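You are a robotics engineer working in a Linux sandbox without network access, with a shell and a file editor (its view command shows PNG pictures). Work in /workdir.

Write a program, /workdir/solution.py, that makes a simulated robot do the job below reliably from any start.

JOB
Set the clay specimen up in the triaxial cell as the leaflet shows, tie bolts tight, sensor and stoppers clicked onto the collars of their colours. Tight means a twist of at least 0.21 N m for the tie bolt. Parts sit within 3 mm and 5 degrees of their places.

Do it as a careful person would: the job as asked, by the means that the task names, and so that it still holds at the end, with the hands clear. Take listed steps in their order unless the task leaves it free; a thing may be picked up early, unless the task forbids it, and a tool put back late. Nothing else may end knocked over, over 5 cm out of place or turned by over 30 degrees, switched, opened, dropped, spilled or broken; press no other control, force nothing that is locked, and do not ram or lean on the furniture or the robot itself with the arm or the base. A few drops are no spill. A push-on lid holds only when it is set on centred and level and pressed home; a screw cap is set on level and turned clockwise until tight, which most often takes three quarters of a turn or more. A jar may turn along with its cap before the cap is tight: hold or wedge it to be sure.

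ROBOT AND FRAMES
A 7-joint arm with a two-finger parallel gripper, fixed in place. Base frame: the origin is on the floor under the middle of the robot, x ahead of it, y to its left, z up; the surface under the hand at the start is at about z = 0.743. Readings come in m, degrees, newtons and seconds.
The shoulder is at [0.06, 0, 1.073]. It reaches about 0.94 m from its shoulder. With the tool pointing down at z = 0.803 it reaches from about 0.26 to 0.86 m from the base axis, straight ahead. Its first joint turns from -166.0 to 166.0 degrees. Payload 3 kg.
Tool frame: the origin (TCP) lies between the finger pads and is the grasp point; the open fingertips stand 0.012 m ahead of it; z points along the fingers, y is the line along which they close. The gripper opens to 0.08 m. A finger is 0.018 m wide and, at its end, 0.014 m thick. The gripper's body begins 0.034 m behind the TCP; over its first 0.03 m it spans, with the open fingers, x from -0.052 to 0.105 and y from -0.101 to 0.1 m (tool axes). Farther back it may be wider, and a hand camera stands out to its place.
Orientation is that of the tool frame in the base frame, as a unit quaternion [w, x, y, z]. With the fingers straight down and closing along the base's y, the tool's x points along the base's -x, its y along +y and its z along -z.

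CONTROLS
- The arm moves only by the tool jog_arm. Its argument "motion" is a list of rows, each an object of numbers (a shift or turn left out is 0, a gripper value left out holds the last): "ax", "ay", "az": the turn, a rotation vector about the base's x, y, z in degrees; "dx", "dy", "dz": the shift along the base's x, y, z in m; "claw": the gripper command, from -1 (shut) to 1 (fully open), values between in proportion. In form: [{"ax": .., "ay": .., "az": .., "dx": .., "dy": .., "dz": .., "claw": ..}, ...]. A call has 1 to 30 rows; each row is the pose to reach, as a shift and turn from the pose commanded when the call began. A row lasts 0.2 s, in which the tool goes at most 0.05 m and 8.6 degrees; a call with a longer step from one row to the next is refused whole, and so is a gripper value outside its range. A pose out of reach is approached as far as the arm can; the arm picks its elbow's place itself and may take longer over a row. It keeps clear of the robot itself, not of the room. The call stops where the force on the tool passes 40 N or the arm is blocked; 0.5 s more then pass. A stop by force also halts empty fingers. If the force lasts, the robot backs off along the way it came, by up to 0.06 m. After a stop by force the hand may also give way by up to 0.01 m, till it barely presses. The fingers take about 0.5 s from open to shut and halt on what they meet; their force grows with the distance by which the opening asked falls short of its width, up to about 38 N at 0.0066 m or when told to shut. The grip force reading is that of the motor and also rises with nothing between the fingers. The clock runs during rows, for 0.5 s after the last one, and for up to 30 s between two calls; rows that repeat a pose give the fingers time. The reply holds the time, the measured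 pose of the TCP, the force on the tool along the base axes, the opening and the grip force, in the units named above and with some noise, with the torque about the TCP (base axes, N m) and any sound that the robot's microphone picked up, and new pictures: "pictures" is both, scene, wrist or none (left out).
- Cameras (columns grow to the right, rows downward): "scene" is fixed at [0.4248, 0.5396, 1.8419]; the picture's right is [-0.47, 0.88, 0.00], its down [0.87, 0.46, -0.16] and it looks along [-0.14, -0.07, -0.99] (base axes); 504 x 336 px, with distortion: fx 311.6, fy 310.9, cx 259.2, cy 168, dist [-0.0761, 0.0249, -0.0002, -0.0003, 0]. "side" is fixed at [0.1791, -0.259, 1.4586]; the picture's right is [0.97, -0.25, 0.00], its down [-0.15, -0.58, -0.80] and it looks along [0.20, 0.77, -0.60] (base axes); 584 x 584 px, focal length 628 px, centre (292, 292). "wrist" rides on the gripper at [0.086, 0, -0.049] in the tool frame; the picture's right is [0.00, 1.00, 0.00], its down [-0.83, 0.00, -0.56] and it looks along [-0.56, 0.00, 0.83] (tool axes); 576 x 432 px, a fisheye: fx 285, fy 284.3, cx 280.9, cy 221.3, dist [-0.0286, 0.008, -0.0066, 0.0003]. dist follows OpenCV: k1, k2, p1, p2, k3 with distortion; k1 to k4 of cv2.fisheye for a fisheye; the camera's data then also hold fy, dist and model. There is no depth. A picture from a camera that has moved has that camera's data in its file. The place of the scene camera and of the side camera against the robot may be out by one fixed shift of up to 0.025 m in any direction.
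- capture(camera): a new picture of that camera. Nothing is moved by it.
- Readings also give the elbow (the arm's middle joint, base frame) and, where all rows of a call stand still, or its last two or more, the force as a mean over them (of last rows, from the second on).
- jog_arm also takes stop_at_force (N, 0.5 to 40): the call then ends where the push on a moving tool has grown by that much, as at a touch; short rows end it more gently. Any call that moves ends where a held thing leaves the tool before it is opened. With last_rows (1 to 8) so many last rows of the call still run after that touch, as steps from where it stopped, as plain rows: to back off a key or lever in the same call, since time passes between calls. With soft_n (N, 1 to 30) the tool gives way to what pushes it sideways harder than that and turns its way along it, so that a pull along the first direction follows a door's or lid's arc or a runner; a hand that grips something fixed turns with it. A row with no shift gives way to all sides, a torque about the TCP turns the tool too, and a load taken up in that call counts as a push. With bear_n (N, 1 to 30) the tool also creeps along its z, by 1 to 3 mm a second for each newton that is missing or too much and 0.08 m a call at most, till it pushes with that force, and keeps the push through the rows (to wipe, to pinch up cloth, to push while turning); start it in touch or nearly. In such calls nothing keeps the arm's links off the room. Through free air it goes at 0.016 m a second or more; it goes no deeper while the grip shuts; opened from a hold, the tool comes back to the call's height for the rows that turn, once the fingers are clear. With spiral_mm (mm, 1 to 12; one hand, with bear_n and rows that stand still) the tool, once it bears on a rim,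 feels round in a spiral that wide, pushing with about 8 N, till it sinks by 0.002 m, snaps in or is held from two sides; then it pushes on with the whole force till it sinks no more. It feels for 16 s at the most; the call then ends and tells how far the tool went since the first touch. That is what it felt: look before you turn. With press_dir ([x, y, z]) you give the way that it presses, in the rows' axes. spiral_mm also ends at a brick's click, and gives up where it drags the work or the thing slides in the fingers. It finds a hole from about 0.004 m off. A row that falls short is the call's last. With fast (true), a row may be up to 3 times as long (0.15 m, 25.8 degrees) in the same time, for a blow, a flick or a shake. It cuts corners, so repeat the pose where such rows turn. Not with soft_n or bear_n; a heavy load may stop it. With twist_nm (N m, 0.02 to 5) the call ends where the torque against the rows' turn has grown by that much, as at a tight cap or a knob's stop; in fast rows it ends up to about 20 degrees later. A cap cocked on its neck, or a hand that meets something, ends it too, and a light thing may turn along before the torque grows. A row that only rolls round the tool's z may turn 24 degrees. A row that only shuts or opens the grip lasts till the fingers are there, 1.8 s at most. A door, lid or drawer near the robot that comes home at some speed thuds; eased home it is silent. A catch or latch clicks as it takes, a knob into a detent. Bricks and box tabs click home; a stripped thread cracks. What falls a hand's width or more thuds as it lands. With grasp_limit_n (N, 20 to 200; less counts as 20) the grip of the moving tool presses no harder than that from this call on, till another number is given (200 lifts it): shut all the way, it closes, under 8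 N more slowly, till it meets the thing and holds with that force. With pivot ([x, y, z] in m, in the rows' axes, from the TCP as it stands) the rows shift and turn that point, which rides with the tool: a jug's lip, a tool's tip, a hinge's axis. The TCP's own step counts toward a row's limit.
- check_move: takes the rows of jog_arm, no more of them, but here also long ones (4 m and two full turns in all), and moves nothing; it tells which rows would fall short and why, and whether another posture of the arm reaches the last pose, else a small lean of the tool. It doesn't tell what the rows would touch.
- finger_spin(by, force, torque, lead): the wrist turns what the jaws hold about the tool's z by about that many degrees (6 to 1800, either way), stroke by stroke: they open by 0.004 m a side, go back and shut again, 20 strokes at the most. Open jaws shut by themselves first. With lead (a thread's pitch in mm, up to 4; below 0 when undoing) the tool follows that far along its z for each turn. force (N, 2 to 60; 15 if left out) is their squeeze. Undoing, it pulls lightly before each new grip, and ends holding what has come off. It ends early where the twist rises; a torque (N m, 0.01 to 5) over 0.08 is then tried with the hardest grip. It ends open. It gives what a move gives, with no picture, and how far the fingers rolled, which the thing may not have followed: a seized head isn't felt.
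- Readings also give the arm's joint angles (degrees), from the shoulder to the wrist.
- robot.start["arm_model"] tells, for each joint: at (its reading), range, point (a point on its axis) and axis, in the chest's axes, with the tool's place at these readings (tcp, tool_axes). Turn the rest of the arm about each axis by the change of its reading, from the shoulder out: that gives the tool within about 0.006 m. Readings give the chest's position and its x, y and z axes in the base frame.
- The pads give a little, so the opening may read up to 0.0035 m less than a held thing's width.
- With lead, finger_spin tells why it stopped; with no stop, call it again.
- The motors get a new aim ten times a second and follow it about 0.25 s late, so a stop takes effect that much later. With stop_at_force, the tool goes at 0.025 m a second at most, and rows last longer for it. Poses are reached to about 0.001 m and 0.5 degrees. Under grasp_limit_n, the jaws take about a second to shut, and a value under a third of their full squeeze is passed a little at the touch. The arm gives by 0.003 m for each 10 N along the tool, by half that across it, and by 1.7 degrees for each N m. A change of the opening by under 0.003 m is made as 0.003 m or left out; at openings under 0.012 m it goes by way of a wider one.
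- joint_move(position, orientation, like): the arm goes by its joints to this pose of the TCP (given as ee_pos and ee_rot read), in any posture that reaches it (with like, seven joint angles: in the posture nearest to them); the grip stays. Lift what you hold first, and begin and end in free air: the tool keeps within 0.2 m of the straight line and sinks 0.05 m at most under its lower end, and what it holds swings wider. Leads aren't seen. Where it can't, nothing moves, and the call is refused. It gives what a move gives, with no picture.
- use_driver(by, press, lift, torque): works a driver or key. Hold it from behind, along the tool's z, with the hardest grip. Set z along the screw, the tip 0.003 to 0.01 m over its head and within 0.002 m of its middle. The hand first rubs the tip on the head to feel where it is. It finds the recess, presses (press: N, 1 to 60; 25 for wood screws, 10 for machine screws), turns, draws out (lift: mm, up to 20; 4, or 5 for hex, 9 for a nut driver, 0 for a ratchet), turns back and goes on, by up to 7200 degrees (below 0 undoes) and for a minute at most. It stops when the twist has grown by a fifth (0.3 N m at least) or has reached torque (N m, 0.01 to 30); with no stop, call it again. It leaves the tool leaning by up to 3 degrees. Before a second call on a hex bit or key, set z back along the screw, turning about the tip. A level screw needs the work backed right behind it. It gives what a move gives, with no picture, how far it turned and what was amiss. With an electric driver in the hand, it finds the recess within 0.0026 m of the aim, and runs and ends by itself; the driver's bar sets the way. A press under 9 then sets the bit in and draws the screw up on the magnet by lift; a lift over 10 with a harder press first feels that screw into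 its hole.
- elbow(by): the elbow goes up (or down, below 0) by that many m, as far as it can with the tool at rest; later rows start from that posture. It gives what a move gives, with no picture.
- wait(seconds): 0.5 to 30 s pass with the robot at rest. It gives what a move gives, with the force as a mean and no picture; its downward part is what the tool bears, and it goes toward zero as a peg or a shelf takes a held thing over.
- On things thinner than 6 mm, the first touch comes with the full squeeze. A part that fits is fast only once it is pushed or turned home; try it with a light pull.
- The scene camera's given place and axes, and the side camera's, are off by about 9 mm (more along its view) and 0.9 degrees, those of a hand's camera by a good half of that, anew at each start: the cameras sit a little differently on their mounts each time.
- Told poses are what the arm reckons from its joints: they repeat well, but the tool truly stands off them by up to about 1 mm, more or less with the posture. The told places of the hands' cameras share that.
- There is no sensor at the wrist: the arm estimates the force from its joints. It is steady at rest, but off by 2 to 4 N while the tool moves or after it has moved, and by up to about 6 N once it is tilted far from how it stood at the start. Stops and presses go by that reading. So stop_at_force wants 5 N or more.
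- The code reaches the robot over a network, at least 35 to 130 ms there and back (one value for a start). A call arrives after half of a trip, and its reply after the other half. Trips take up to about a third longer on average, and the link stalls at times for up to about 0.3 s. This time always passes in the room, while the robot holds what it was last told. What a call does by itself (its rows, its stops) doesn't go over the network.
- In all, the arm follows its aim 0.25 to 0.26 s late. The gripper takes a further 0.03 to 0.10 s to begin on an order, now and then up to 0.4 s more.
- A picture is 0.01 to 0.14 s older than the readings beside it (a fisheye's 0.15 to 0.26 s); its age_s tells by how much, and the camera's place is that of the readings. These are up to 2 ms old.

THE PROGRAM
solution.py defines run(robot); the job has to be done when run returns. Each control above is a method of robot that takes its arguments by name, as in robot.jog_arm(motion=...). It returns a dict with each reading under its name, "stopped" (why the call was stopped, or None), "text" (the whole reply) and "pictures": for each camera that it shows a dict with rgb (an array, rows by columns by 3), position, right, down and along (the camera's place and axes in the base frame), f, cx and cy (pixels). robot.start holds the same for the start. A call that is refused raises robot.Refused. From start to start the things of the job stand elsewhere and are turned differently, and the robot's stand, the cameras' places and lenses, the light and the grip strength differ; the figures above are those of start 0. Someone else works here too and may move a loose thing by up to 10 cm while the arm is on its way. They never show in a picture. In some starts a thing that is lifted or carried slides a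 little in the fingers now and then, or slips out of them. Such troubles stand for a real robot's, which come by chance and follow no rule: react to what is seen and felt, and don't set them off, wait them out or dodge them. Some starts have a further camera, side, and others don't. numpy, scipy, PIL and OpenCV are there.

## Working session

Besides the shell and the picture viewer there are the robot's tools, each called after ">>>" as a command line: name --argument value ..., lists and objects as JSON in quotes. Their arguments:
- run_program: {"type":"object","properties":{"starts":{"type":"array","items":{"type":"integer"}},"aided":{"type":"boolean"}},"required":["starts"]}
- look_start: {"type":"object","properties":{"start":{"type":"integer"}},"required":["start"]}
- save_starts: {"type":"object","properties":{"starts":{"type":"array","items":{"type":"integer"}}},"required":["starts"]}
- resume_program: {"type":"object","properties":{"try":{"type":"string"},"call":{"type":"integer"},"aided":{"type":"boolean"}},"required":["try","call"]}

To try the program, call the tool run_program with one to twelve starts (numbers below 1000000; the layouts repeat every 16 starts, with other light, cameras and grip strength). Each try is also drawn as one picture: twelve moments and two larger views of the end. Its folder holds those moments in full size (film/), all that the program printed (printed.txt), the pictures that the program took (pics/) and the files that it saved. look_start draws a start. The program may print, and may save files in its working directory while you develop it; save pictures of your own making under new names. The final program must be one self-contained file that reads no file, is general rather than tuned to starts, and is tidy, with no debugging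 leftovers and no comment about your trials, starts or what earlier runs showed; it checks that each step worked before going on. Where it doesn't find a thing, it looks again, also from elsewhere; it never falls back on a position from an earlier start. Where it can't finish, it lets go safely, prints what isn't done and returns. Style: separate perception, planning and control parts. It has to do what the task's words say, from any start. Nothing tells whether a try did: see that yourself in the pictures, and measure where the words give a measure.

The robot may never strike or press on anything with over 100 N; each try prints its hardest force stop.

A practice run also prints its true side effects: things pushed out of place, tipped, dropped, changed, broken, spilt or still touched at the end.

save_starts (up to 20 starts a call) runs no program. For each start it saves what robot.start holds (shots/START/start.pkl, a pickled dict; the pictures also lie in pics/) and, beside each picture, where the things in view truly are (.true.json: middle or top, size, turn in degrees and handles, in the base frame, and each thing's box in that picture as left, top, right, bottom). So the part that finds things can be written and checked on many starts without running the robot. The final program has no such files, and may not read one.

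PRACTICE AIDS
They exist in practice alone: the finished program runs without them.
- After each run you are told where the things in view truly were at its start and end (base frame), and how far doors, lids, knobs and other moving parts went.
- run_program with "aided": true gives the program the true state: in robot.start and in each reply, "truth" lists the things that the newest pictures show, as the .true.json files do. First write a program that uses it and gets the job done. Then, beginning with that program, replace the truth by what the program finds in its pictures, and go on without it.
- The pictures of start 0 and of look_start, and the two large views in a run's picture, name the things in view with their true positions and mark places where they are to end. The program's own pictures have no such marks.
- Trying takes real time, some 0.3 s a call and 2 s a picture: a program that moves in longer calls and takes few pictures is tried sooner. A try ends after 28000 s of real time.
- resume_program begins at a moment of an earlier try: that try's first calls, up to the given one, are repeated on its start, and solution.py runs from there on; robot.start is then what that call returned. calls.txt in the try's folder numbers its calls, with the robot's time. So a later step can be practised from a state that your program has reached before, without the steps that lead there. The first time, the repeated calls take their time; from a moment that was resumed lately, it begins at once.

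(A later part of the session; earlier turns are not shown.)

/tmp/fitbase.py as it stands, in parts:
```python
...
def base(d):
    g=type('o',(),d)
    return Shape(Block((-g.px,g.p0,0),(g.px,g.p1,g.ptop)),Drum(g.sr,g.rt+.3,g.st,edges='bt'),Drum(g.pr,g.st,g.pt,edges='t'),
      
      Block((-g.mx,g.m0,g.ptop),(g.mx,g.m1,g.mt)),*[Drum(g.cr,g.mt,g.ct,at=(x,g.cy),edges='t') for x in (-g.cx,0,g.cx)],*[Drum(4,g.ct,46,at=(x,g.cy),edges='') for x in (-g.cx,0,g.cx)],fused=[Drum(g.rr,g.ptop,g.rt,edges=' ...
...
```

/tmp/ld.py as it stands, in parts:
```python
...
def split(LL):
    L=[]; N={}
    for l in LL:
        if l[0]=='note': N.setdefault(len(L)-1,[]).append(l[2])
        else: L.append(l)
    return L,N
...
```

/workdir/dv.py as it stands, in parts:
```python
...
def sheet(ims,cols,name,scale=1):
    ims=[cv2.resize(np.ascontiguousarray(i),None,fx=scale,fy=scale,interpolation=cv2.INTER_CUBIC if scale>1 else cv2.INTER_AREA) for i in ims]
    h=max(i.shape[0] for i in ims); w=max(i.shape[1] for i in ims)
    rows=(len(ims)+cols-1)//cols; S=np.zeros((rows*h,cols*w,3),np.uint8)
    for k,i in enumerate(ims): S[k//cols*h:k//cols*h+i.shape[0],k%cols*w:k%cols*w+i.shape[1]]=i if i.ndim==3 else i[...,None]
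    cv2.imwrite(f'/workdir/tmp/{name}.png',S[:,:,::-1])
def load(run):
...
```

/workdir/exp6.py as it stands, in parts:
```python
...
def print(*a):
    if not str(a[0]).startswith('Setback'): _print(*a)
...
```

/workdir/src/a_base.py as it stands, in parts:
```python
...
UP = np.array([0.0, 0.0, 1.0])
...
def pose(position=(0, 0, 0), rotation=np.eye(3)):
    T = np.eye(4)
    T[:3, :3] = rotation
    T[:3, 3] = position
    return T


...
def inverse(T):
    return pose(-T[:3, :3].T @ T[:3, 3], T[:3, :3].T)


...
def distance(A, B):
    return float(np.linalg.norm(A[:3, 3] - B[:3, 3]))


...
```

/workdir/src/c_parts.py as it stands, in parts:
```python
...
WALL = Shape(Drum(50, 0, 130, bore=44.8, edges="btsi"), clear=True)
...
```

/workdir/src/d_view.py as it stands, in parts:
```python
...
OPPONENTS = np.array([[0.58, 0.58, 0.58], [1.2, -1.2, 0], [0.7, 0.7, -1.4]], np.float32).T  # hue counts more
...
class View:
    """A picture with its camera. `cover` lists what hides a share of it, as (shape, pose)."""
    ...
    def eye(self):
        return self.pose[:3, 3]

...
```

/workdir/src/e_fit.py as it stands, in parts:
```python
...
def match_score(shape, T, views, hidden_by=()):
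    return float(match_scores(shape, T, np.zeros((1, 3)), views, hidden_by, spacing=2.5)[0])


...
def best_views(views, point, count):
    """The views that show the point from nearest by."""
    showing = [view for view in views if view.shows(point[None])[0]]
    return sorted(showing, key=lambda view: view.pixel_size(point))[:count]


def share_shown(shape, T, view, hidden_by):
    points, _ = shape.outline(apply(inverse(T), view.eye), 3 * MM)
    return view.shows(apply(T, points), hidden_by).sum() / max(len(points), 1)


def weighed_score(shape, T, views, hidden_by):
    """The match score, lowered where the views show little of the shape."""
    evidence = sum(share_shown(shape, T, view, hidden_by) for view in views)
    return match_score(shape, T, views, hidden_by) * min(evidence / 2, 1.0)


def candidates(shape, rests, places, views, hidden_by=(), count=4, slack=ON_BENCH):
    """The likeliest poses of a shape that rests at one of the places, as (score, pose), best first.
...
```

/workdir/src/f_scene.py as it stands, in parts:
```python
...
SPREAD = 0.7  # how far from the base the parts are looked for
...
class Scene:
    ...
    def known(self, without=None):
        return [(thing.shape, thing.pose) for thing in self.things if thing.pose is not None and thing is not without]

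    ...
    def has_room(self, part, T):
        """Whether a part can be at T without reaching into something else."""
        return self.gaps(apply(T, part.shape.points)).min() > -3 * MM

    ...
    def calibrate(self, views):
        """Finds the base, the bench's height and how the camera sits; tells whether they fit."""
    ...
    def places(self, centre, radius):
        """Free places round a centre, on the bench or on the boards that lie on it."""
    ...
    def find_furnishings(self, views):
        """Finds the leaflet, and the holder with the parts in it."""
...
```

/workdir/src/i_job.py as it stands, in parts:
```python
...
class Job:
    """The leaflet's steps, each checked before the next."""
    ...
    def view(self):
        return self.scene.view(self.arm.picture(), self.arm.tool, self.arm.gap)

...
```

>>> run_program --starts '[92,93,94,95,31416,271828,577215,141421,693147,866025,412310,123458]'

```text
start 92: the program ran to its end; ended at 2331 s after 946 calls; force stops 0; side effects: tx red on the floor; picture: runs/035_start92/film.png
truly, at the start (base frame, m): porous disc middle [0.367, 0.346, 0.771], turned 78.0 degrees; clay specimen middle [-0.1, 0.535, 0.784], turned -118.0 degrees; porous disc middle [0.44, 0.331, 0.771], turned 78.0 degrees; top platen middle [0.037, 0.712, 0.754], turned -117.0 degrees; cell wall middle [0.016, 0.57, 0.811], turned 64.0 degrees; cell head middle [-0.153, 0.701, 0.767], turned 85.0 degrees; loading piston middle [0.304, 0.493, 0.79], turned -42.0 degrees; steel ball middle [0.509, 0.316, 0.778], turned 78.0 degrees; tie bolt middle [0.405, 0.404, 0.844], turned 78.0 degrees; tie bolt middle [0.464, 0.392, 0.844], turned 78.0 degrees; tie bolt middle [0.522, 0.38, 0.844], turned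 78.0 degrees; blue stopper middle [0.26, 0.428, 0.757], turned -75.0 degrees; pressure sensor middle [0.43, 0.572, 0.757], turned 171.0 degrees; red stopper middle [0.061, 0.438, 0.757], turned 116.0 degrees; cell base middle [0.181, 0.542, 0.769], turned -32.0 degrees
truly, at the end (base frame, m): porous disc middle [0.192, 0.56, 0.794], turned -136.0 degrees; clay specimen middle [0.193, 0.56, 0.835], turned -91.0 degrees; porous disc middle [0.193, 0.56, 0.876], turned -98.0 degrees; top platen middle [0.193, 0.56, 0.887], turned 2.0 degrees; cell wall middle [0.193, 0.559, 0.842], turned 17.0 degrees; cell head middle [0.183, 0.56, 0.924], turned 88.0 degrees; loading piston middle [0.193, 0.56, 0.94], turned -74.0 degrees; steel ball middle [0.193, 0.561, 0.991], turned -69.0 degrees; tie bolt middle [0.226, 0.612, 0.853], turned -88.0 degrees; tie bolt middle [0.131, 0.562, 0.853], turned -31.0 degrees; tie bolt middle [0.221, 0.505, 0.853], turned 131.0 degrees; blue stopper middle [0.096, 0.5, 0.797], turned -110.0 degrees; pressure sensor middle [0.138, 0.473, 0.804], turned -70.0 degrees; red stopper middle [-0.005, 0.788, 0.017], turned -14.0 degrees; cell base middle [0.181, 0.541, 0.769], turned -32.0 degrees
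Setback while trying to set the red stopper in: the red stopper slipped out of the fingers.
Setback while trying to check the cell: the red stopper was not found.
Setback while trying to check the cell: the red stopper was not found.
Setback while trying to check the cell: the red stopper was not found.
Setback while trying to check the cell: the red stopper was not found.
Setback while trying to check the cell: the red stopper was not found.
Setback while trying to check the cell: the red stopper was not found.
Setback while trying to check the cell: the red stopper was not found.
Setback while trying to check the cell: the red stopper was not found.
Gave up: 8 tries to check the cell failed.
Not done: check the cell; set the red stopper in.

start 93: the program ran to its end; ended at 1951 s after 749 calls; force stops 0; side effects: none; picture: runs/035_start93/film.png
truly, at the start (base frame, m): porous disc middle [0.721, 0.114, 0.772], turned -11.0 degrees; clay specimen middle [0.403, 0.477, 0.784], turned -63.0 degrees; porous disc middle [0.707, 0.041, 0.772], turned -11.0 degrees; top platen middle [0.401, 0.568, 0.754], turned -79.0 degrees; cell wall middle [0.539, 0.507, 0.811], turned 36.0 degrees; cell head middle [0.52, 0.697, 0.767], turned -13.0 degrees; loading piston middle [0.691, 0.503, 0.791], turned -130.0 degrees; steel ball middle [0.695, -0.028, 0.779], turned -11.0 degrees; tie bolt middle [0.781, 0.078, 0.845], turned -11.0 degrees; tie bolt middle [0.77, 0.018, 0.845], turned -11.0 degrees; tie bolt middle [0.759, -0.04, 0.845], turned -11.0 degrees; blue stopper middle [0.577, 0.201, 0.757], turned -140.0 degrees; pressure sensor middle [0.533, 0.018, 0.757], turned -92.0 degrees; red stopper middle [0.571, -0.114, 0.757],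 turned 111.0 degrees
truly, at the end (base frame, m): porous disc middle [0.622, 0.317, 0.795], turned 19.0 degrees; clay specimen middle [0.62, 0.317, 0.836], turned -135.0 degrees; porous disc middle [0.62, 0.316, 0.877], turned -143.0 degrees; top platen middle [0.62, 0.316, 0.888], turned 65.0 degrees; cell wall middle [0.621, 0.316, 0.842], turned 115.0 degrees; cell head middle [0.615, 0.325, 0.924], turned 34.0 degrees; loading piston middle [0.621, 0.317, 0.941], turned 53.0 degrees; steel ball middle [0.621, 0.318, 0.991], turned 16.0 degrees; tie bolt middle [0.682, 0.32, 0.853], turned 50.0 degrees; tie bolt middle [0.586, 0.368, 0.853], turned 58.0 degrees; tie bolt middle [0.593, 0.261, 0.853], turned 19.0 degrees; blue stopper middle [0.515, 0.36, 0.798], turned 87.0 degrees; pressure sensor middle [0.518, 0.31, 0.805], turned -119.0 degrees; red stopper middle [0.522, 0.26, 0.798], turned -101.0 degrees; cell base middle [0.599, 0.315, 0.769], turned -86.0 degrees
Setback while trying to set the top platen in: the top platen had left its place.
The cell is set up.

start 94: the program ran to its end; ended at 2206 s after 831 calls; force stops 0; side effects: none; picture: runs/035_start94/film.png
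truly, at the start (base frame, m): porous disc middle [0.564, 0.463, 0.765], turned 55.0 degrees; clay specimen middle [0.337, 0.396, 0.777], turned -66.0 degrees; porous disc middle [0.626, 0.42, 0.765], turned 55.0 degrees; top platen middle [0.167, 0.563, 0.747], turned -4.0 degrees; cell wall middle [0.207, 0.847, 0.804], turned 55.0 degrees; cell head middle [0.076, 0.738, 0.76], turned 127.0 degrees; loading piston middle [0.284, 0.775, 0.784], turned 138.0 degrees; steel ball middle [0.683, 0.38, 0.772], turned 55.0 degrees; tie bolt middle [0.622, 0.502, 0.837], turned 55.0 degrees; tie bolt middle [0.671, 0.468, 0.837], turned 55.0 degrees; tie bolt middle [0.72, 0.434, 0.837], turned 55.0 degrees; blue stopper middle [0.358, 0.317, 0.75], turned 103.0 degrees; pressure sensor middle [0.534, 0.331, 0.75], turned 15.0 degrees; red stopper middle [0.448, 0.259, 0.75], turned 55.0 degrees; cell base middle [0.362, 0.586, 0.762], turned -50.0 degrees; parts holder middle [0.65, 0.438, 0.762], turned -35.0 degrees
truly, at the end (base frame, m): porous disc middle [0.378, 0.6, 0.788], turned 156.0 degrees; clay specimen middle [0.379, 0.601, 0.829], turned 80.0 degrees; porous disc middle [0.378, 0.6, 0.87], turned -111.0 degrees; top platen middle [0.378, 0.6, 0.881], turned -69.0 degrees; cell wall middle [0.378, 0.599, 0.835], turned -117.0 degrees; cell head middle [0.37, 0.602, 0.917], turned 70.0 degrees; loading piston middle [0.379, 0.599, 0.935], turned 129.0 degrees; steel ball middle [0.379, 0.599, 0.986], turned 56.0 degrees; tie bolt middle [0.426, 0.638, 0.846], turned -126.0 degrees; tie bolt middle [0.32, 0.62, 0.846], turned -62.0 degrees; tie bolt middle [0.389, 0.538, 0.846], turned 67.0 degrees; blue stopper middle [0.268, 0.572, 0.79], turned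 52.0 degrees; pressure sensor middle [0.3, 0.534, 0.797], turned -95.0 degrees; red stopper middle [0.331, 0.495, 0.79], turned -69.0 degrees; cell base middle [0.362, 0.585, 0.762], turned -50.0 degrees
Setback while trying to set the lower porous disc in: the lower porous disc slipped out of the fingers.
Setback while trying to set the blue stopper in: the blue stopper had left its place.
Setback while trying to set the blue stopper in: the blue stopper slipped out of the fingers.
Setback while trying to set the red stopper in: the red stopper slipped out of the fingers.
The cell is set up.

start 95: the program ran to its end; ended at 1102 s after 333 calls; force stops 0; side effects: none; picture: runs/035_start95/film.png
truly, at the start (base frame, m): porous disc middle [0.534, 0.404, 0.755], turned 34.0 degrees; clay specimen middle [0.286, 0.407, 0.768], turned 177.0 degrees; porous disc middle [0.576, 0.342, 0.755], turned 34.0 degrees; top platen middle [0.225, 0.669, 0.738], turned -170.0 degrees; cell wall middle [0.301, 0.815, 0.795], turned -146.0 degrees; cell head middle [0.118, 0.768, 0.751], turned -57.0 degrees; loading piston middle [0.778, 0.286, 0.775], turned 81.0 degrees; steel ball middle [0.615, 0.284, 0.763], turned 34.0 degrees; tie bolt middle [0.602, 0.419, 0.828], turned 34.0 degrees; tie bolt middle [0.636, 0.369, 0.828], turned 34.0 degrees; tie bolt middle [0.669, 0.32, 0.828], turned 34.0 degrees; blue stopper middle [0.443, 0.303, 0.741], turned 14.0 degrees; pressure sensor middle [0.339, 0.355, 0.741], turned 81.0 degrees; red stopper middle [0.439, 0.211, 0.741], turned 159.0 degrees; parts holder middle [0.605, 0.349, 0.753], turned -56.0 degrees; cell base middle [0.403, 0.535, 0.753], turned -55.0 degrees
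truly, at the end (base frame, m): porous disc middle [0.534, 0.404, 0.755], turned 34.0 degrees; clay specimen middle [0.286, 0.407, 0.768], turned 177.0 degrees; porous disc middle [0.576, 0.342, 0.755], turned 34.0 degrees; top platen middle [0.225, 0.669, 0.738], turned -170.0 degrees; cell wall middle [0.301, 0.815, 0.795], turned -146.0 degrees; cell head middle [0.118, 0.768, 0.751], turned -57.0 degrees; loading piston middle [0.778, 0.286, 0.775], turned 81.0 degrees; steel ball middle [0.615, 0.284, 0.763], turned 34.0 degrees; tie bolt middle [0.602, 0.419, 0.828], turned 34.0 degrees; tie bolt middle [0.636, 0.369, 0.828], turned 34.0 degrees; tie bolt middle [0.669, 0.32, 0.828], turned 34.0 degrees; blue stopper middle [0.443, 0.303, 0.741], turned 14.0 degrees; pressure sensor middle [0.339, 0.355, 0.741], turned 81.0 degrees; red stopper middle [0.439, 0.211, 0.741], turned 159.0 degrees; cell base middle [0.403, 0.535, 0.753], turned -55.0 degrees; parts holder middle [0.605, 0.349, 0.753], turned -56.0 degrees
Setback while trying to find the parts: the cell wall was not found.
Setback while trying to find the parts: the cell wall was not found.
Setback while trying to find the parts: the cell wall was not found.
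Setback while trying to find the parts: the cell wall was not found.
Setback while trying to find the parts: the cell wall was not found.
Setback while trying to find the parts: the cell wall was not found.
Setback while trying to find the parts: the cell wall was not found.
Setback while trying to find the parts: the cell wall was not found.
Setback while trying to find the parts: the cell wall was not found.
Gave up: 8 tries to find the parts failed.
Not done: find the parts; check the cell; set the lower porous disc in; set the clay specimen in; set the upper porous disc in; set the top platen in; set the cell wall in; set the cell head in; set the tie bolt 1 in; set the tie bolt 2 in; set the tie bolt 3 in; tighten tie bolt 1 to 0.1 N m; tighten tie bolt 2 to 0.1 N m; tighten tie bolt 3 to 0.1 N m; tighten tie bolt 1 to 0.25 N m; tighten tie bolt 2 to 0.25 N m; tighten tie bolt 3 to 0.25 N m; tighten tie bolt 1 to 0.38 N m; tighten tie bolt 2 to 0.38 N m; tighten tie bolt 3 to 0.38 N m; set the loading piston in; set the steel ball in; set the blue stopper in; set the pressure sensor in; set the red stopper in.

start 31416: the program ran to its end; ended at 1801 s after 670 calls; force stops 0; side effects: none; picture: runs/035_start31416/film.png
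truly, at the start (base frame, m): porous disc middle [0.58, 0.484, 0.762], turned 43.0 degrees; clay specimen middle [0.155, 0.564, 0.775], turned -145.0 degrees; porous disc middle [0.631, 0.428, 0.762], turned 43.0 degrees; top platen middle [0.109, 0.62, 0.745], turned 157.0 degrees; cell wall middle [0.233, 0.684, 0.802], turned -78.0 degrees; cell head middle [0.105, 0.83, 0.758], turned 17.0 degrees; loading piston middle [0.26, 0.467, 0.781], turned 43.0 degrees; steel ball middle [0.678, 0.377, 0.769], turned 43.0 degrees; tie bolt middle [0.645, 0.509, 0.835], turned 43.0 degrees; tie bolt middle [0.686, 0.465, 0.835], turned 43.0 degrees; tie bolt middle [0.726, 0.421, 0.835], turned 43.0 degrees; blue stopper middle [0.478, 0.238, 0.748], turned -6.0 degrees; pressure sensor middle [0.392, 0.294, 0.748], turned -169.0 degrees; red stopper middle [0.377, 0.418, 0.748], turned 95.0 degrees; cell base middle [0.356, 0.571, 0.76], turned -50.0 degrees
truly, at the end (base frame, m): porous disc middle [0.373, 0.584, 0.785], turned -170.0 degrees; clay specimen middle [0.373, 0.585, 0.826], turned -135.0 degrees; porous disc middle [0.374, 0.586, 0.867], turned -109.0 degrees; top platen middle [0.373, 0.585, 0.878], turned 107.0 degrees; cell wall middle [0.372, 0.584, 0.833], turned -97.0 degrees; cell head middle [0.38, 0.59, 0.915], turned -50.0 degrees; loading piston middle [0.373, 0.584, 0.931], turned -171.0 degrees; steel ball middle [0.374, 0.585, 0.981], turned -131.0 degrees; tie bolt middle [0.42, 0.624, 0.844], turned -77.0 degrees; tie bolt middle [0.314, 0.606, 0.843], turned -9.0 degrees; tie bolt middle [0.383, 0.523, 0.843], turned 60.0 degrees; blue stopper middle [0.262, 0.558, 0.788], turned -126.0 degrees; pressure sensor middle [0.294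, 0.519, 0.795], turned -101.0 degrees; red stopper middle [0.326, 0.481, 0.788], turned -65.0 degrees; cell base middle [0.356, 0.571, 0.76], turned -50.0 degrees
The cell is set up.

start 271828: the program ran to its end; ended at 1986 s after 707 calls; force stops 0; side effects: none; picture: runs/035_start271828/film.png
truly, at the start (base frame, m): porous disc middle [0.591, 0.495, 0.765], turned 46.0 degrees; clay specimen middle [0.194, 0.739, 0.777], turned 139.0 degrees; porous disc middle [0.645, 0.443, 0.765], turned 46.0 degrees; top platen middle [0.379, 0.42, 0.747], turned 32.0 degrees; cell wall middle [0.311, 0.785, 0.804], turned 59.0 degrees; cell head middle [0.028, 0.827, 0.76], turned 133.0 degrees; loading piston middle [0.473, 0.471, 0.784], turned -1.0 degrees; steel ball middle [0.696, 0.394, 0.772], turned 46.0 degrees; tie bolt middle [0.655, 0.525, 0.838], turned 46.0 degrees; tie bolt middle [0.698, 0.483, 0.838], turned 46.0 degrees; tie bolt middle [0.741, 0.441, 0.838], turned 46.0 degrees; blue stopper middle [0.476, 0.539, 0.75], turned 113.0 degrees; pressure sensor middle [0.462, 0.33, 0.75], turned 118.0 degrees; red stopper middle [0.326, 0.503, 0.75], turned 0.0 degrees
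truly, at the end (base frame, m): porous disc middle [0.412, 0.657, 0.788], turned 76.0 degrees; clay specimen middle [0.413, 0.656, 0.829], turned -116.0 degrees; porous disc middle [0.413, 0.656, 0.87], turned -106.0 degrees; top platen middle [0.412, 0.656, 0.881], turned 112.0 degrees; cell wall middle [0.412, 0.656, 0.835], turned 42.0 degrees; cell head middle [0.402, 0.659, 0.917], turned 75.0 degrees; loading piston middle [0.412, 0.657, 0.933], turned 105.0 degrees; steel ball middle [0.412, 0.657, 0.984], turned 61.0 degrees; tie bolt middle [0.455, 0.7, 0.846], turned 33.0 degrees; tie bolt middle [0.352, 0.672, 0.846], turned 112.0 degrees; tie bolt middle [0.428, 0.597, 0.846], turned 47.0 degrees; blue stopper middle [0.304, 0.619, 0.791], turned -120.0 degrees; pressure sensor middle [0.34, 0.584, 0.798], turned -90.0 degrees; red stopper middle [0.375, 0.549, 0.791], turned -60.0 degrees; cell base middle [0.396, 0.641, 0.762], turned -45.0 degrees
Setback while trying to set the pressure sensor in: the pressure sensor slipped out of the fingers.
The cell is set up.

start 577215: the program ran to its end; ended at 1840 s after 702 calls; force stops 0; side effects: none; picture: runs/035_start577215/film.png
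truly, at the start (base frame, m): porous disc middle [0.534, 0.404, 0.755], turned 34.0 degrees; clay specimen middle [0.286, 0.407, 0.768], turned 177.0 degrees; porous disc middle [0.576, 0.342, 0.755], turned 34.0 degrees; top platen middle [0.225, 0.669, 0.738], turned -170.0 degrees; cell wall middle [0.301, 0.815, 0.795], turned -146.0 degrees; cell head middle [0.118, 0.768, 0.751], turned -57.0 degrees; loading piston middle [0.778, 0.286, 0.775], turned 81.0 degrees; steel ball middle [0.615, 0.284, 0.763], turned 34.0 degrees; tie bolt middle [0.602, 0.419, 0.828], turned 34.0 degrees; tie bolt middle [0.636, 0.369, 0.828], turned 34.0 degrees; tie bolt middle [0.669, 0.32, 0.828], turned 34.0 degrees; blue stopper middle [0.443, 0.303, 0.741], turned 14.0 degrees; pressure sensor middle [0.339, 0.355, 0.741], turned 81.0 degrees; red stopper middle [0.439, 0.211, 0.741], turned 159.0 degrees
truly, at the end (base frame, m): porous disc middle [0.422, 0.547, 0.778], turned 20.0 degrees; clay specimen middle [0.421, 0.547, 0.819], turned 91.0 degrees; porous disc middle [0.42, 0.546, 0.861], turned -115.0 degrees; top platen middle [0.42, 0.547, 0.872], turned -98.0 degrees; cell wall middle [0.421, 0.548, 0.826], turned -34.0 degrees; cell head middle [0.429, 0.553, 0.908], turned -55.0 degrees; loading piston middle [0.421, 0.548, 0.924], turned 116.0 degrees; steel ball middle [0.421, 0.548, 0.975], turned 49.0 degrees; tie bolt middle [0.472, 0.583, 0.837], turned 119.0 degrees; tie bolt middle [0.365, 0.573, 0.837], turned 36.0 degrees; tie bolt middle [0.427, 0.486, 0.837], turned 54.0 degrees; blue stopper middle [0.309, 0.529, 0.781], turned -129.0 degrees; pressure sensor middle [0.338, 0.489, 0.788], turned -99.0 degrees; red stopper middle [0.366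, 0.448, 0.781], turned -69.0 degrees; cell base middle [0.403, 0.535, 0.753], turned -55.0 degrees
Setback while trying to set the top platen in: the top platen had left its place.
The cell is set up.

start 141421: the program ran to its end; ended at 1900 s after 723 calls; force stops 0; side effects: none; picture: runs/035_start141421/film.png
truly, at the start (base frame, m): porous disc middle [0.721, 0.114, 0.772], turned -11.0 degrees; clay specimen middle [0.403, 0.477, 0.784], turned -63.0 degrees; porous disc middle [0.707, 0.04, 0.772], turned -11.0 degrees; top platen middle [0.402, 0.568, 0.754], turned -79.0 degrees; cell wall middle [0.54, 0.507, 0.811], turned 36.0 degrees; cell head middle [0.52, 0.697, 0.767], turned -13.0 degrees; loading piston middle [0.691, 0.502, 0.791], turned -130.0 degrees; steel ball middle [0.695, -0.029, 0.779], turned -11.0 degrees; tie bolt middle [0.781, 0.078, 0.845], turned -11.0 degrees; tie bolt middle [0.77, 0.018, 0.845], turned -11.0 degrees; tie bolt middle [0.759, -0.04, 0.845], turned -11.0 degrees; blue stopper middle [0.577, 0.201, 0.757], turned -140.0 degrees; pressure sensor middle [0.533, 0.018, 0.757], turned -92.0 degrees; red stopper middle [0.571, -0.114, 0.757], turned 111.0 degrees; cell base middle [0.599, 0.315, 0.769], turned -86.0 degrees
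truly, at the end (base frame, m): porous disc middle [0.621, 0.317, 0.795], turned 137.0 degrees; clay specimen middle [0.621, 0.317, 0.836], turned -30.0 degrees; porous disc middle [0.619, 0.316, 0.877], turned -147.0 degrees; top platen middle [0.62, 0.317, 0.888], turned 30.0 degrees; cell wall middle [0.621, 0.316, 0.842], turned -168.0 degrees; cell head middle [0.615, 0.325, 0.924], turned 34.0 degrees; loading piston middle [0.621, 0.317, 0.94], turned 53.0 degrees; steel ball middle [0.622, 0.317, 0.991], turned 22.0 degrees; tie bolt middle [0.682, 0.321, 0.853], turned 47.0 degrees; tie bolt middle [0.586, 0.368, 0.853], turned -76.0 degrees; tie bolt middle [0.593, 0.261, 0.853], turned 9.0 degrees; blue stopper middle [0.515, 0.359, 0.798], turned 94.0 degrees; pressure sensor middle [0.519, 0.309, 0.805], turned -120.0 degrees; red stopper middle [0.522, 0.26, 0.798], turned -116.0 degrees; cell base middle [0.599, 0.315, 0.769], turned -86.0 degrees
The cell is set up.

start 693147: the program ran to its end; ended at 1914 s after 721 calls; force stops 0; side effects: none; picture: runs/035_start693147/film.png
truly, at the start (base frame, m): porous disc middle [0.591, 0.361, 0.755], turned 28.0 degrees; clay specimen middle [0.242, 0.497, 0.768], turned 13.0 degrees; porous disc middle [0.626, 0.295, 0.755], turned 28.0 degrees; top platen middle [0.264, 0.623, 0.738], turned -159.0 degrees; cell wall middle [0.381, 0.687, 0.795], turned 26.0 degrees; cell head middle [0.22, 0.798, 0.751], turned -81.0 degrees; loading piston middle [0.455, 0.358, 0.775], turned -88.0 degrees; steel ball middle [0.659, 0.234, 0.762], turned 28.0 degrees; tie bolt middle [0.66, 0.37, 0.828], turned 28.0 degrees; tie bolt middle [0.688, 0.317, 0.828], turned 28.0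 degrees; tie bolt middle [0.716, 0.265, 0.828], turned 28.0 degrees; blue stopper middle [0.401, 0.34, 0.741], turned 24.0 degrees; pressure sensor middle [0.535, 0.203, 0.741], turned 113.0 degrees; red stopper middle [0.533, 0.105, 0.741], turned 29.0 degrees; cell base middle [0.433, 0.504, 0.753], turned -60.0 degrees
truly, at the end (base frame, m): porous disc middle [0.452, 0.515, 0.778], turned 46.0 degrees; clay specimen middle [0.452, 0.514, 0.819], turned 41.0 degrees; porous disc middle [0.451, 0.515, 0.86], turned -135.0 degrees; top platen middle [0.451, 0.516, 0.872], turned 142.0 degrees; cell wall middle [0.451, 0.515, 0.826], turned 160.0 degrees; cell head middle [0.442, 0.52, 0.908], turned 60.0 degrees; loading piston middle [0.451, 0.515, 0.924], turned 154.0 degrees; steel ball middle [0.451, 0.515, 0.975], turned 43.0 degrees; tie bolt middle [0.504, 0.546, 0.837], turned 71.0 degrees; tie bolt middle [0.397, 0.545, 0.837], turned -57.0 degrees; tie bolt middle [0.452, 0.452, 0.837], turned 57.0 degrees; blue stopper middle [0.338, 0.506, 0.781], turned -134.0 degrees; pressure sensor middle [0.363, 0.463, 0.788], turned -94.0 degrees; red stopper middle [0.388, 0.42, 0.781], turned -75.0 degrees; cell base middle [0.432, 0.503, 0.753], turned -59.0 degrees
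The cell is set up.

start 866025: the program ran to its end; ended at 1988 s after 754 calls; force stops 0; side effects: none; picture: runs/035_start866025/film.png
truly, at the start (base frame, m): porous disc middle [0.625, 0.519, 0.775], turned 20.0 degrees; clay specimen middle [0.322, 0.778, 0.788], turned -51.0 degrees; porous disc middle [0.651, 0.449, 0.775], turned 20.0 degrees; top platen middle [0.106, 0.636, 0.758], turned 151.0 degrees; cell wall middle [0.246, 0.691, 0.815], turned 43.0 degrees; cell head middle [0.153, 0.834, 0.771], turned -13.0 degrees; loading piston middle [0.545, 0.592, 0.794], turned 21.0 degrees; steel ball middle [0.676, 0.383, 0.782], turned 20.0 degrees; tie bolt middle [0.695, 0.518, 0.848], turned 20.0 degrees; tie bolt middle [0.716, 0.462, 0.848], turned 20.0 degrees; tie bolt middle [0.737, 0.406, 0.848], turned 20.0 degrees; blue stopper middle [0.443, 0.34, 0.761], turned -146.0 degrees; pressure sensor middle [0.614, 0.277, 0.761], turned -97.0 degrees; red stopper middle [0.214, 0.513, 0.761], turned 66.0 degrees; cell base middle [0.386, 0.602, 0.773], turned -45.0 degrees
truly, at the end (base frame, m): porous disc middle [0.402, 0.618, 0.798], turned 164.0 degrees; clay specimen middle [0.401, 0.618, 0.839], turned 114.0 degrees; porous disc middle [0.401, 0.617, 0.88], turned -121.0 degrees; top platen middle [0.401, 0.617, 0.891], turned -2.0 degrees; cell wall middle [0.401, 0.617, 0.846], turned 71.0 degrees; cell head middle [0.409, 0.624, 0.928], turned -46.0 degrees; loading piston middle [0.402, 0.617, 0.944], turned -6.0 degrees; steel ball middle [0.402, 0.618, 0.994], turned 67.0 degrees; tie bolt middle [0.445, 0.661, 0.857], turned 24.0 degrees; tie bolt middle [0.342, 0.634, 0.856], turned 34.0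 degrees; tie bolt middle [0.417, 0.557, 0.856], turned 81.0 degrees; blue stopper middle [0.294, 0.581, 0.801], turned -106.0 degrees; pressure sensor middle [0.329, 0.545, 0.808], turned -102.0 degrees; red stopper middle [0.364, 0.51, 0.801], turned -4.0 degrees; cell base middle [0.386, 0.602, 0.773], turned -45.0 degrees
Setback while trying to set the red stopper in: the red stopper had left its place.
The cell is set up.

start 412310: the program ran to its end; ended at 1997 s after 732 calls; force stops 0; side effects: none; picture: runs/035_start412310/film.png
truly, at the start (base frame, m): porous disc middle [0.505, -0.443, 0.774], turned -33.0 degrees; clay specimen middle [0.412, -0.318, 0.787], turned 30.0 degrees; porous disc middle [0.464, -0.506, 0.774], turned -33.0 degrees; top platen middle [0.744, 0.105, 0.757], turned -164.0 degrees; cell wall middle [0.925, 0.019, 0.814], turned 49.0 degrees; cell head middle [0.72, -0.064, 0.77], turned -92.0 degrees; loading piston middle [0.38, -0.382, 0.793], turned -47.0 degrees; steel ball middle [0.426, -0.565, 0.781], turned -33.0 degrees; tie bolt middle [0.546, -0.5, 0.847], turned -33.0 degrees; tie bolt middle [0.513, -0.55, 0.847], turned -33.0 degrees; tie bolt middle [0.481, -0.6, 0.847], turned -33.0 degrees; blue stopper middle [0.576, -0.351, 0.76], turned -49.0 degrees; pressure sensor middle [0.438, -0.196, 0.76], turned 24.0 degrees; red stopper middle [0.49, -0.132, 0.76], turned 19.0 degrees; cell base middle [0.621, -0.239, 0.772], turned -123.0 degrees; parts holder middle [0.482, -0.53, 0.771], turned -123.0 degrees
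truly, at the end (base frame, m): porous disc middle [0.639, -0.251, 0.797], turned 118.0 degrees; clay specimen middle [0.639, -0.251, 0.838], turned 147.0 degrees; porous disc middle [0.639, -0.251, 0.879], turned 141.0 degrees; top platen middle [0.64, -0.251, 0.89], turned -62.0 degrees; cell wall middle [0.639, -0.25, 0.845], turned 4.0 degrees; cell head middle [0.639, -0.24, 0.927], turned -2.0 degrees; loading piston middle [0.639, -0.25, 0.943], turned 56.0 degrees; steel ball middle [0.639, -0.251, 0.994], turned 95.0 degrees; tie bolt middle [0.691, -0.283, 0.856], turned -34.0 degrees; tie bolt middle [0.641, -0.188, 0.856], turned -139.0 degrees; tie bolt middle [0.584, -0.279, 0.856], turned 13.0 degrees; blue stopper middle [0.579, -0.153, 0.8], turned 101.0 degrees; pressure sensor middle [0.553, -0.196, 0.807], turned 178.0 degrees; red stopper middle [0.526, -0.238, 0.8], turned -137.0 degrees; cell base middle [0.621, -0.239, 0.772], turned -122.0 degrees
Setback while trying to set the cell head in: the cell head slipped out of the fingers.
The cell is set up.

start 123458: the program ran to its end; ended at 1911 s after 738 calls; force stops 0; side effects: none; picture: runs/035_start123458/film.png
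truly, at the start (base frame, m): porous disc middle [0.672, 0.273, 0.756], turned 8.0 degrees; clay specimen middle [0.393, 0.783, 0.769], turned -135.0 degrees; porous disc middle [0.682, 0.199, 0.756], turned 8.0 degrees; top platen middle [0.375, 0.533, 0.739], turned -112.0 degrees; cell wall middle [0.46, 0.64, 0.796], turned -129.0 degrees; cell head middle [0.254, 0.734, 0.752], turned 23.0 degrees; loading piston middle [0.723, 0.062, 0.786], turned 116.0 degrees; steel ball middle [0.691, 0.129, 0.764], turned 8.0 degrees; tie bolt middle [0.74, 0.257, 0.829], turned 8.0 degrees; tie bolt middle [0.748, 0.197, 0.829], turned 8.0 degrees; tie bolt middle [0.756, 0.138, 0.829], turned 8.0 degrees; blue stopper middle [0.477, 0.31, 0.742], turned -85.0 degrees; pressure sensor middle [0.536, 0.346, 0.742], turned -151.0 degrees; red stopper middle [0.534, 0.188, 0.742], turned 43.0 degrees; cell base middle [0.56, 0.49, 0.754], turned -57.0 degrees
truly, at the end (base frame, m): porous disc middle [0.578, 0.502, 0.779], turned 123.0 degrees; clay specimen middle [0.578, 0.503, 0.82], turned -162.0 degrees; porous disc middle [0.578, 0.503, 0.862], turned -131.0 degrees; top platen middle [0.578, 0.503, 0.873], turned -19.0 degrees; cell wall middle [0.578, 0.501, 0.827], turned -94.0 degrees; cell head middle [0.586, 0.507, 0.909], turned -57.0 degrees; loading piston middle [0.578, 0.502, 0.925], turned -87.0 degrees; steel ball middle [0.577, 0.502, 0.976], turned 32.0 degrees; tie bolt middle [0.629, 0.535, 0.838], turned 180.0 degrees; tie bolt middle [0.522, 0.53, 0.838], turned 34.0 degrees; tie bolt middle [0.581, 0.44, 0.838], turned 34.0 degrees; blue stopper middle [0.465, 0.488, 0.782], turned -128.0 degrees; pressure sensor middle [0.492, 0.446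, 0.789], turned -129.0 degrees; red stopper middle [0.519, 0.404, 0.782], turned -72.0 degrees; cell base middle [0.56, 0.49, 0.754], turned -57.0 degrees
The cell is set up.
```

```bash
cd /workdir; ls runs/035_start95/pics | head -8; ls runs/035_start95/pics | wc -l; cat runs/035_start95/pics/003_wrist.json 2>/dev/null | head -c 900; cat pics.py
```

```text
000_scene.json
000_scene.png
000_side.json
000_side.png
000_wrist.json
000_wrist.png
001_scene.json
001_scene.png
298
import sys
from dv import *
a=sys.argv[1].split(':'); d=[d for d in runs(int(a[0])) if len(a)==1 or d.endswith('start'+a[1])][0]
L=[l for l in load(d) if l[0]!='note']; ims=[]
for n in map(int,sys.argv[2:]):
    while not (isinstance(L[n][2],dict) and L[n][2].get('pictures')): n-=1
    im=np.ascontiguousarray(list(L[n][2]['pictures'].values())[-1]['rgb'][::-1,::-1]); cv2.putText(im,str(n),(10,30),0,0.8,(255,255,0),2); ims.append(im)
sheet(ims,3 if len(ims)!=4 else 2,'a')
```

View /workdir/runs/035_start95/film.png

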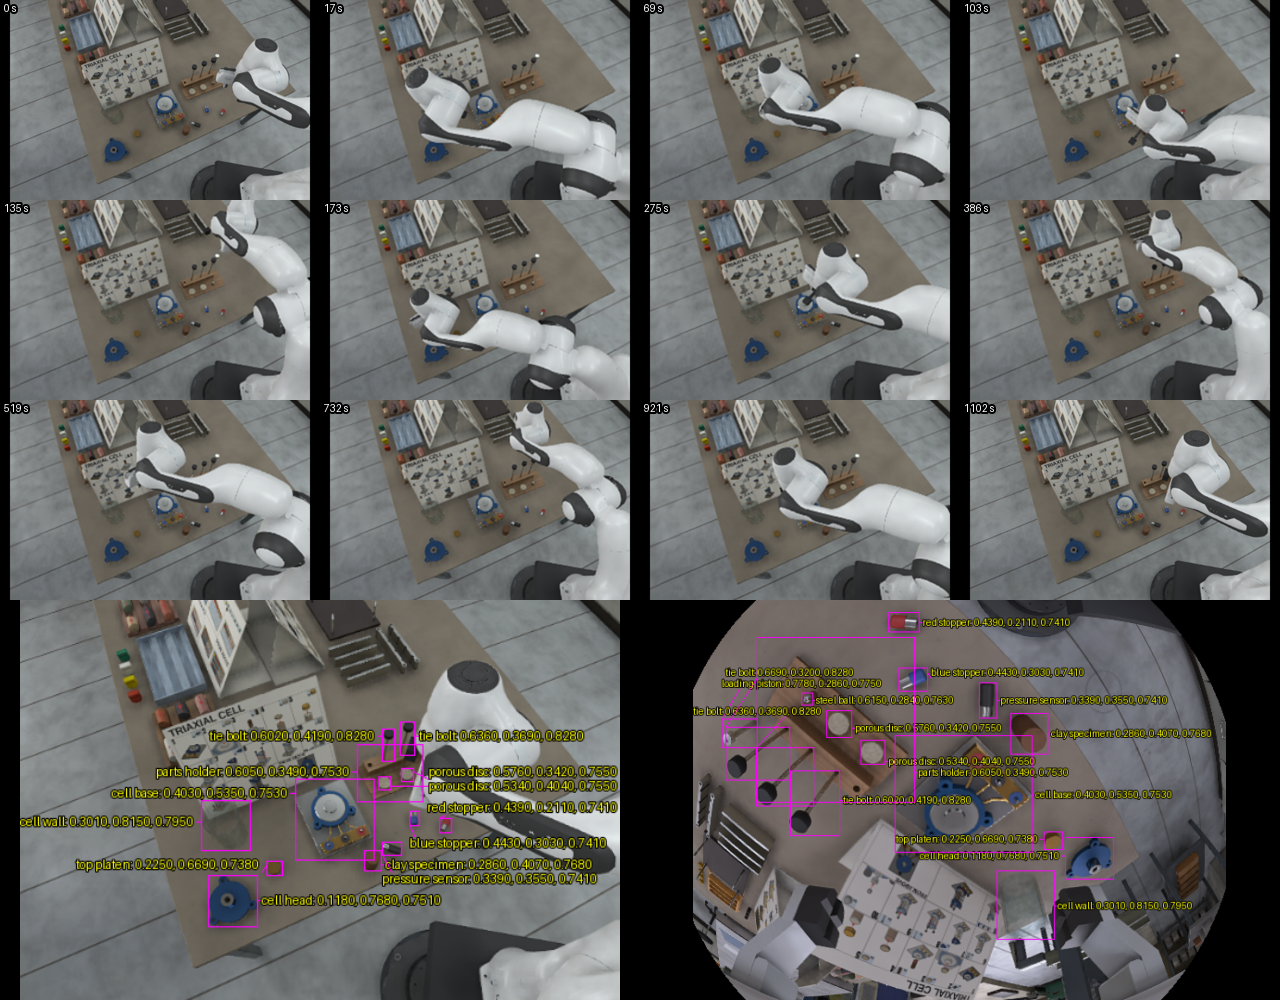

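```bash
cd /workdir && ls runs/035_start95/pics | grep wrist.json | head -60 | cut -c1-3 | tr '\n' ' '; cat runs/035_start95/pics/$(ls runs/035_start95/pics | grep wrist.json | sed -n 2p) | tr -d ' \n' | head -c 700; echo; cat > /tmp/u0.py <<'E'
# views of an unaided try from its pics folder
exec(open('/tmp/ld.py').read())
import json,os
from PIL import Image
def picture(f):
    p=json.load(open(f)); p['rgb']=np.array(Image.open(f[:-4]+'png').convert('RGB')); return p
def unaided(run,n=None):
    fs=sorted(glob.glob(f'/workdir/runs/{run}/pics/*_wrist.json'))[1:n]
    st=pickle.load(open('/workdir/shots/0/start.pkl','rb')); j=Job(type('R',(),{'start':st})()); S=j.scene; M=S.told_mount
    def mk(f):
        p=picture(f); v=S.view(p,View(p).told@inverse(M),0.08); v.raw=p['rgb']; v.name=os.path.basename(f)[:3]; return v
    V=[mk(f) for f in fs[:8]]; S.calibrate(V); S.find_furnishings(V)
    return S,V,fs,mk
E
cat > /tmp/u1.py <<'E'
exec(open('/tmp/u0.py').read())
S,V,fs,mk=unaided('035_start95',60)
print(S.base.pose[:3,3],S.leaflet.pose[:3,3])
V+=[mk(f) for f in fs[8:]]
T=pose((0.301,0.815,S.bench))
print([(v.name,round(float(share_shown(WALL,T,v,S.known())),1),round(match_score(WALL,T,[v],S.known()),2)) for v in V if share_shown(WALL,T,v,S.known())>0.3])
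pl=S.places(S.base.pose[:3,3],SPREAD)
for sc,C in candidates(WALL,[np.eye(4)],pl,V[:8],S.known()): print(round(sc,3),C[:3,3])
print(weighed_score(WALL,T,best_views(V[:8],T[:3,3]+.03*UP,6),S.known()))
ims=[np.ascontiguousarray(v.raw[::-1,::-1]) for v in V[:8] if share_shown(WALL,T,v,S.known())>0.3][:6]
sheet(ims,3,'a')
E
python3 /tmp/u1.py
```

```text
000 006 008 011 015 018 021 024 027 031 034 036 039 043 046 048 051 056 058 061 065 070 073 075 077 083 085 088 090 093 095 097 099 103 105 107 111 113 115 117 120 125 127 129 131 135 137 139 142 144 147 149 151 154 156 159 161 165 167 169 {"position":[0.325,0.4823,1.153],"right":[-0.58,0.8146,0.0038],"down":[0.7962,0.5659,0.2141],"along":[0.1724,0.1271,-0.9768],"f":285.0,"cx":280.9,"cy":221.3,"fy":284.3,"dist":[-0.0286,0.008,-0.0066,0.0003],"model":"fisheye","age_s":0.247}
[0.421 0.547 0.73 ] [0.449 0.722 0.73 ]
[('006', 1.0, 0.3), ('008', 1.0, 0.41), ('011', 1.0, 0.27), ('015', 1.0, 0.2), ('018', 1.0, 0.27), ('021', 1.0, 0.23), ('024', 0.4, 0.27), ('031', 0.4, 0.22), ('034', 0.7, 0.17), ('036', 0.6, 0.29), ('039', 0.7, 0.25), ('043', 0.7, 0.42), ('046', 0.4, 0.21), ('048', 0.5, 0.45), ('070', 0.3, 0.29), ('083', 1.0, 0.24), ('085', 1.0, 0.21), ('088', 1.0, 0.18), ('090', 1.0, 0.22), ('093', 1.0, 0.24), ('095', 1.0, 0.21), ('097', 1.0, 0.19), ('099', 1.0, 0.22), ('103', 1.0, 0.33), ('105', 1.0, 0.39), ('107', 1.0, 0.26), ('111', 0.9, 0.17), ('113', 1.0, 0.27), ('115', 0.9, 0.23), ('117', 0.4, 0.27), ('125', 1.0, 0.13), ('127', 1.0, 0.24), ('129', 1.0, 0.23), ('131', 1.0, 0.2), ('135', 1.0, 0.32), ('137', 0.6, 0.28), ('139', 1.0, 0.27), ('142', 1.0, 0.22), ('144', 1.0, 0.25), ('147', 1.0, 0.24), ('151', 0.5, 0.22), ('165', 1.0, 0.17), ('167', 1.0, 0.22), ('169', 1.0, 0.18)]
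0.275 [0.301 0.814 0.73 ]
0.222 [0.798 0.45  0.73 ]
0.212 [0.389 0.552 0.741]
0.166 [0.404 0.528 0.741]
0.2744339317098602
```

View /workdir/tmp/a.png

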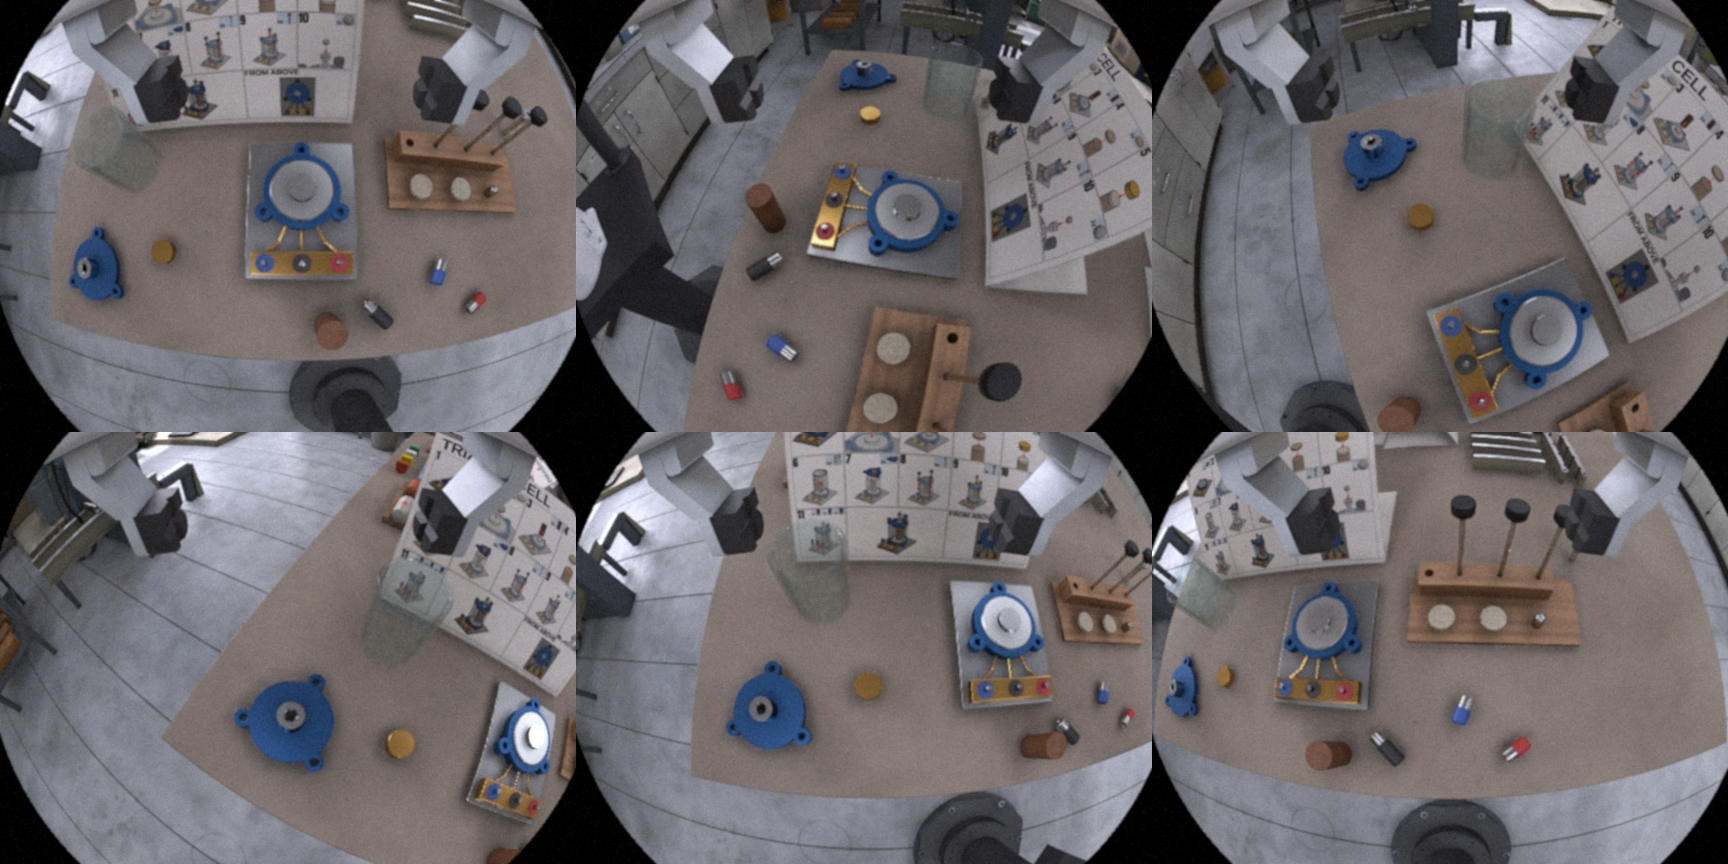

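```bash
cd /workdir && cat > /tmp/u2.py <<'E'
exec(open('/tmp/u0.py').read())
W={0:(.208,.68),1:(.784,.209),2:(.46,.64),3:(.265,.731),4:(.311,.785),5:(.117,.748),6:(.925,.019),7:(.395,.682),8:(.233,.684),9:(.246,.691),10:(.808,.135),11:(.381,.687),12:(.016,.57),13:(.539,.507),14:(.207,.847),15:(.301,.815)}
def edges(rgb,s,s2=1.0):
    image = np.log(cv2.GaussianBlur(rgb, (0, 0), s) + 20) @ OPPONENTS
    gx, gy = (cv2.Sobel(image, cv2.CV_32F, *order, scale=1 / 8) for order in ((1, 0), (0, 1)))
    xx, yy, xy = (cv2.GaussianBlur(g.sum(2), (0, 0), s2) for g in (gx * gx, gy * gy, gx * gy))
    return np.dstack([xx - yy, 2 * xy]) / (xx + yy + 2 * np.median(xx + yy))[..., None],np.median(xx+yy)**.5
R=sorted(os.path.basename(d) for d in glob.glob('/workdir/runs/03[45]_*'))
for run in R[int(sys.argv[1])::2]:
    S,V,fs,mk=unaided(run,9); st=int(run.split('start')[1]); T=pose((*W[st%16],S.bench))
    pl=S.places(S.base.pose[:3,3],SPREAD); o=[]
    for s in (0.6,1.2,1.8):
        for v in V: e,g=edges(v.rgb,s); v.edges=e*v.valid[...,None]
        if s==0.6: o.append('grain %.4f'%g)
        C=[(sc*(1 if S.has_room(S.kinds['wall'][0],c) else .7),c) for sc,c in candidates(WALL,[np.eye(4)],pl,V,S.known())]
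        o.append('%.2f/%.2f'%(max([sc for sc,c in C if distance(c,T)<.005],default=0),max([sc for sc,c in C if distance(c,T)>.005],default=0)))
    print(st,*o,flush=True)
E
(python3 /tmp/u2.py 0 & python3 /tmp/u2.py 1; wait) | sort -k3
```

```text
92 grain 0.0175 0.45/0.19 0.43/0.21 0.39/0.23
93 grain 0.0179 0.56/0.17 0.55/0.18 0.52/0.19
412310 grain 0.0193 0.47/0.20 0.46/0.20 0.44/0.20
89 grain 0.0198 0.45/0.17 0.44/0.20 0.40/0.20
85 grain 0.0202 0.29/0.21 0.27/0.21 0.00/0.21
90 grain 0.0204 0.41/0.16 0.38/0.17 0.34/0.17
91 grain 0.0205 0.42/0.17 0.40/0.17 0.36/0.17
80 grain 0.0207 0.49/0.18 0.48/0.19 0.43/0.19
141421 grain 0.0217 0.51/0.16 0.52/0.16 0.51/0.17
86 grain 0.0221 0.47/0.18 0.47/0.18 0.44/0.18
123458 grain 0.0223 0.44/0.21 0.43/0.23 0.39/0.24
31416 grain 0.0230 0.47/0.27 0.47/0.27 0.45/0.27
83 grain 0.0231 0.42/0.22 0.41/0.22 0.38/0.22
88 grain 0.0255 0.42/0.24 0.44/0.25 0.44/0.27
81 grain 0.0258 0.33/0.18 0.35/0.21 0.34/0.24
94 grain 0.0267 0.44/0.23 0.45/0.26 0.45/0.26
82 grain 0.0270 0.41/0.17 0.41/0.16 0.39/0.19
577215 grain 0.0273 0.38/0.19 0.39/0.17 0.39/0.23
271828 grain 0.0283 0.28/0.15 0.31/0.16 0.32/0.17
95 grain 0.0291 0.27/0.22 0.30/0.23 0.31/0.20
693147 grain 0.0295 0.32/0.28 0.33/0.29 0.32/0.29
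87 grain 0.0299 0.35/0.14 0.38/0.15 0.37/0.18
84 grain 0.0310 0.32/0.17 0.34/0.15 0.34/0.16
866025 grain 0.0316 0.43/0.21 0.45/0.23 0.44/0.23
```

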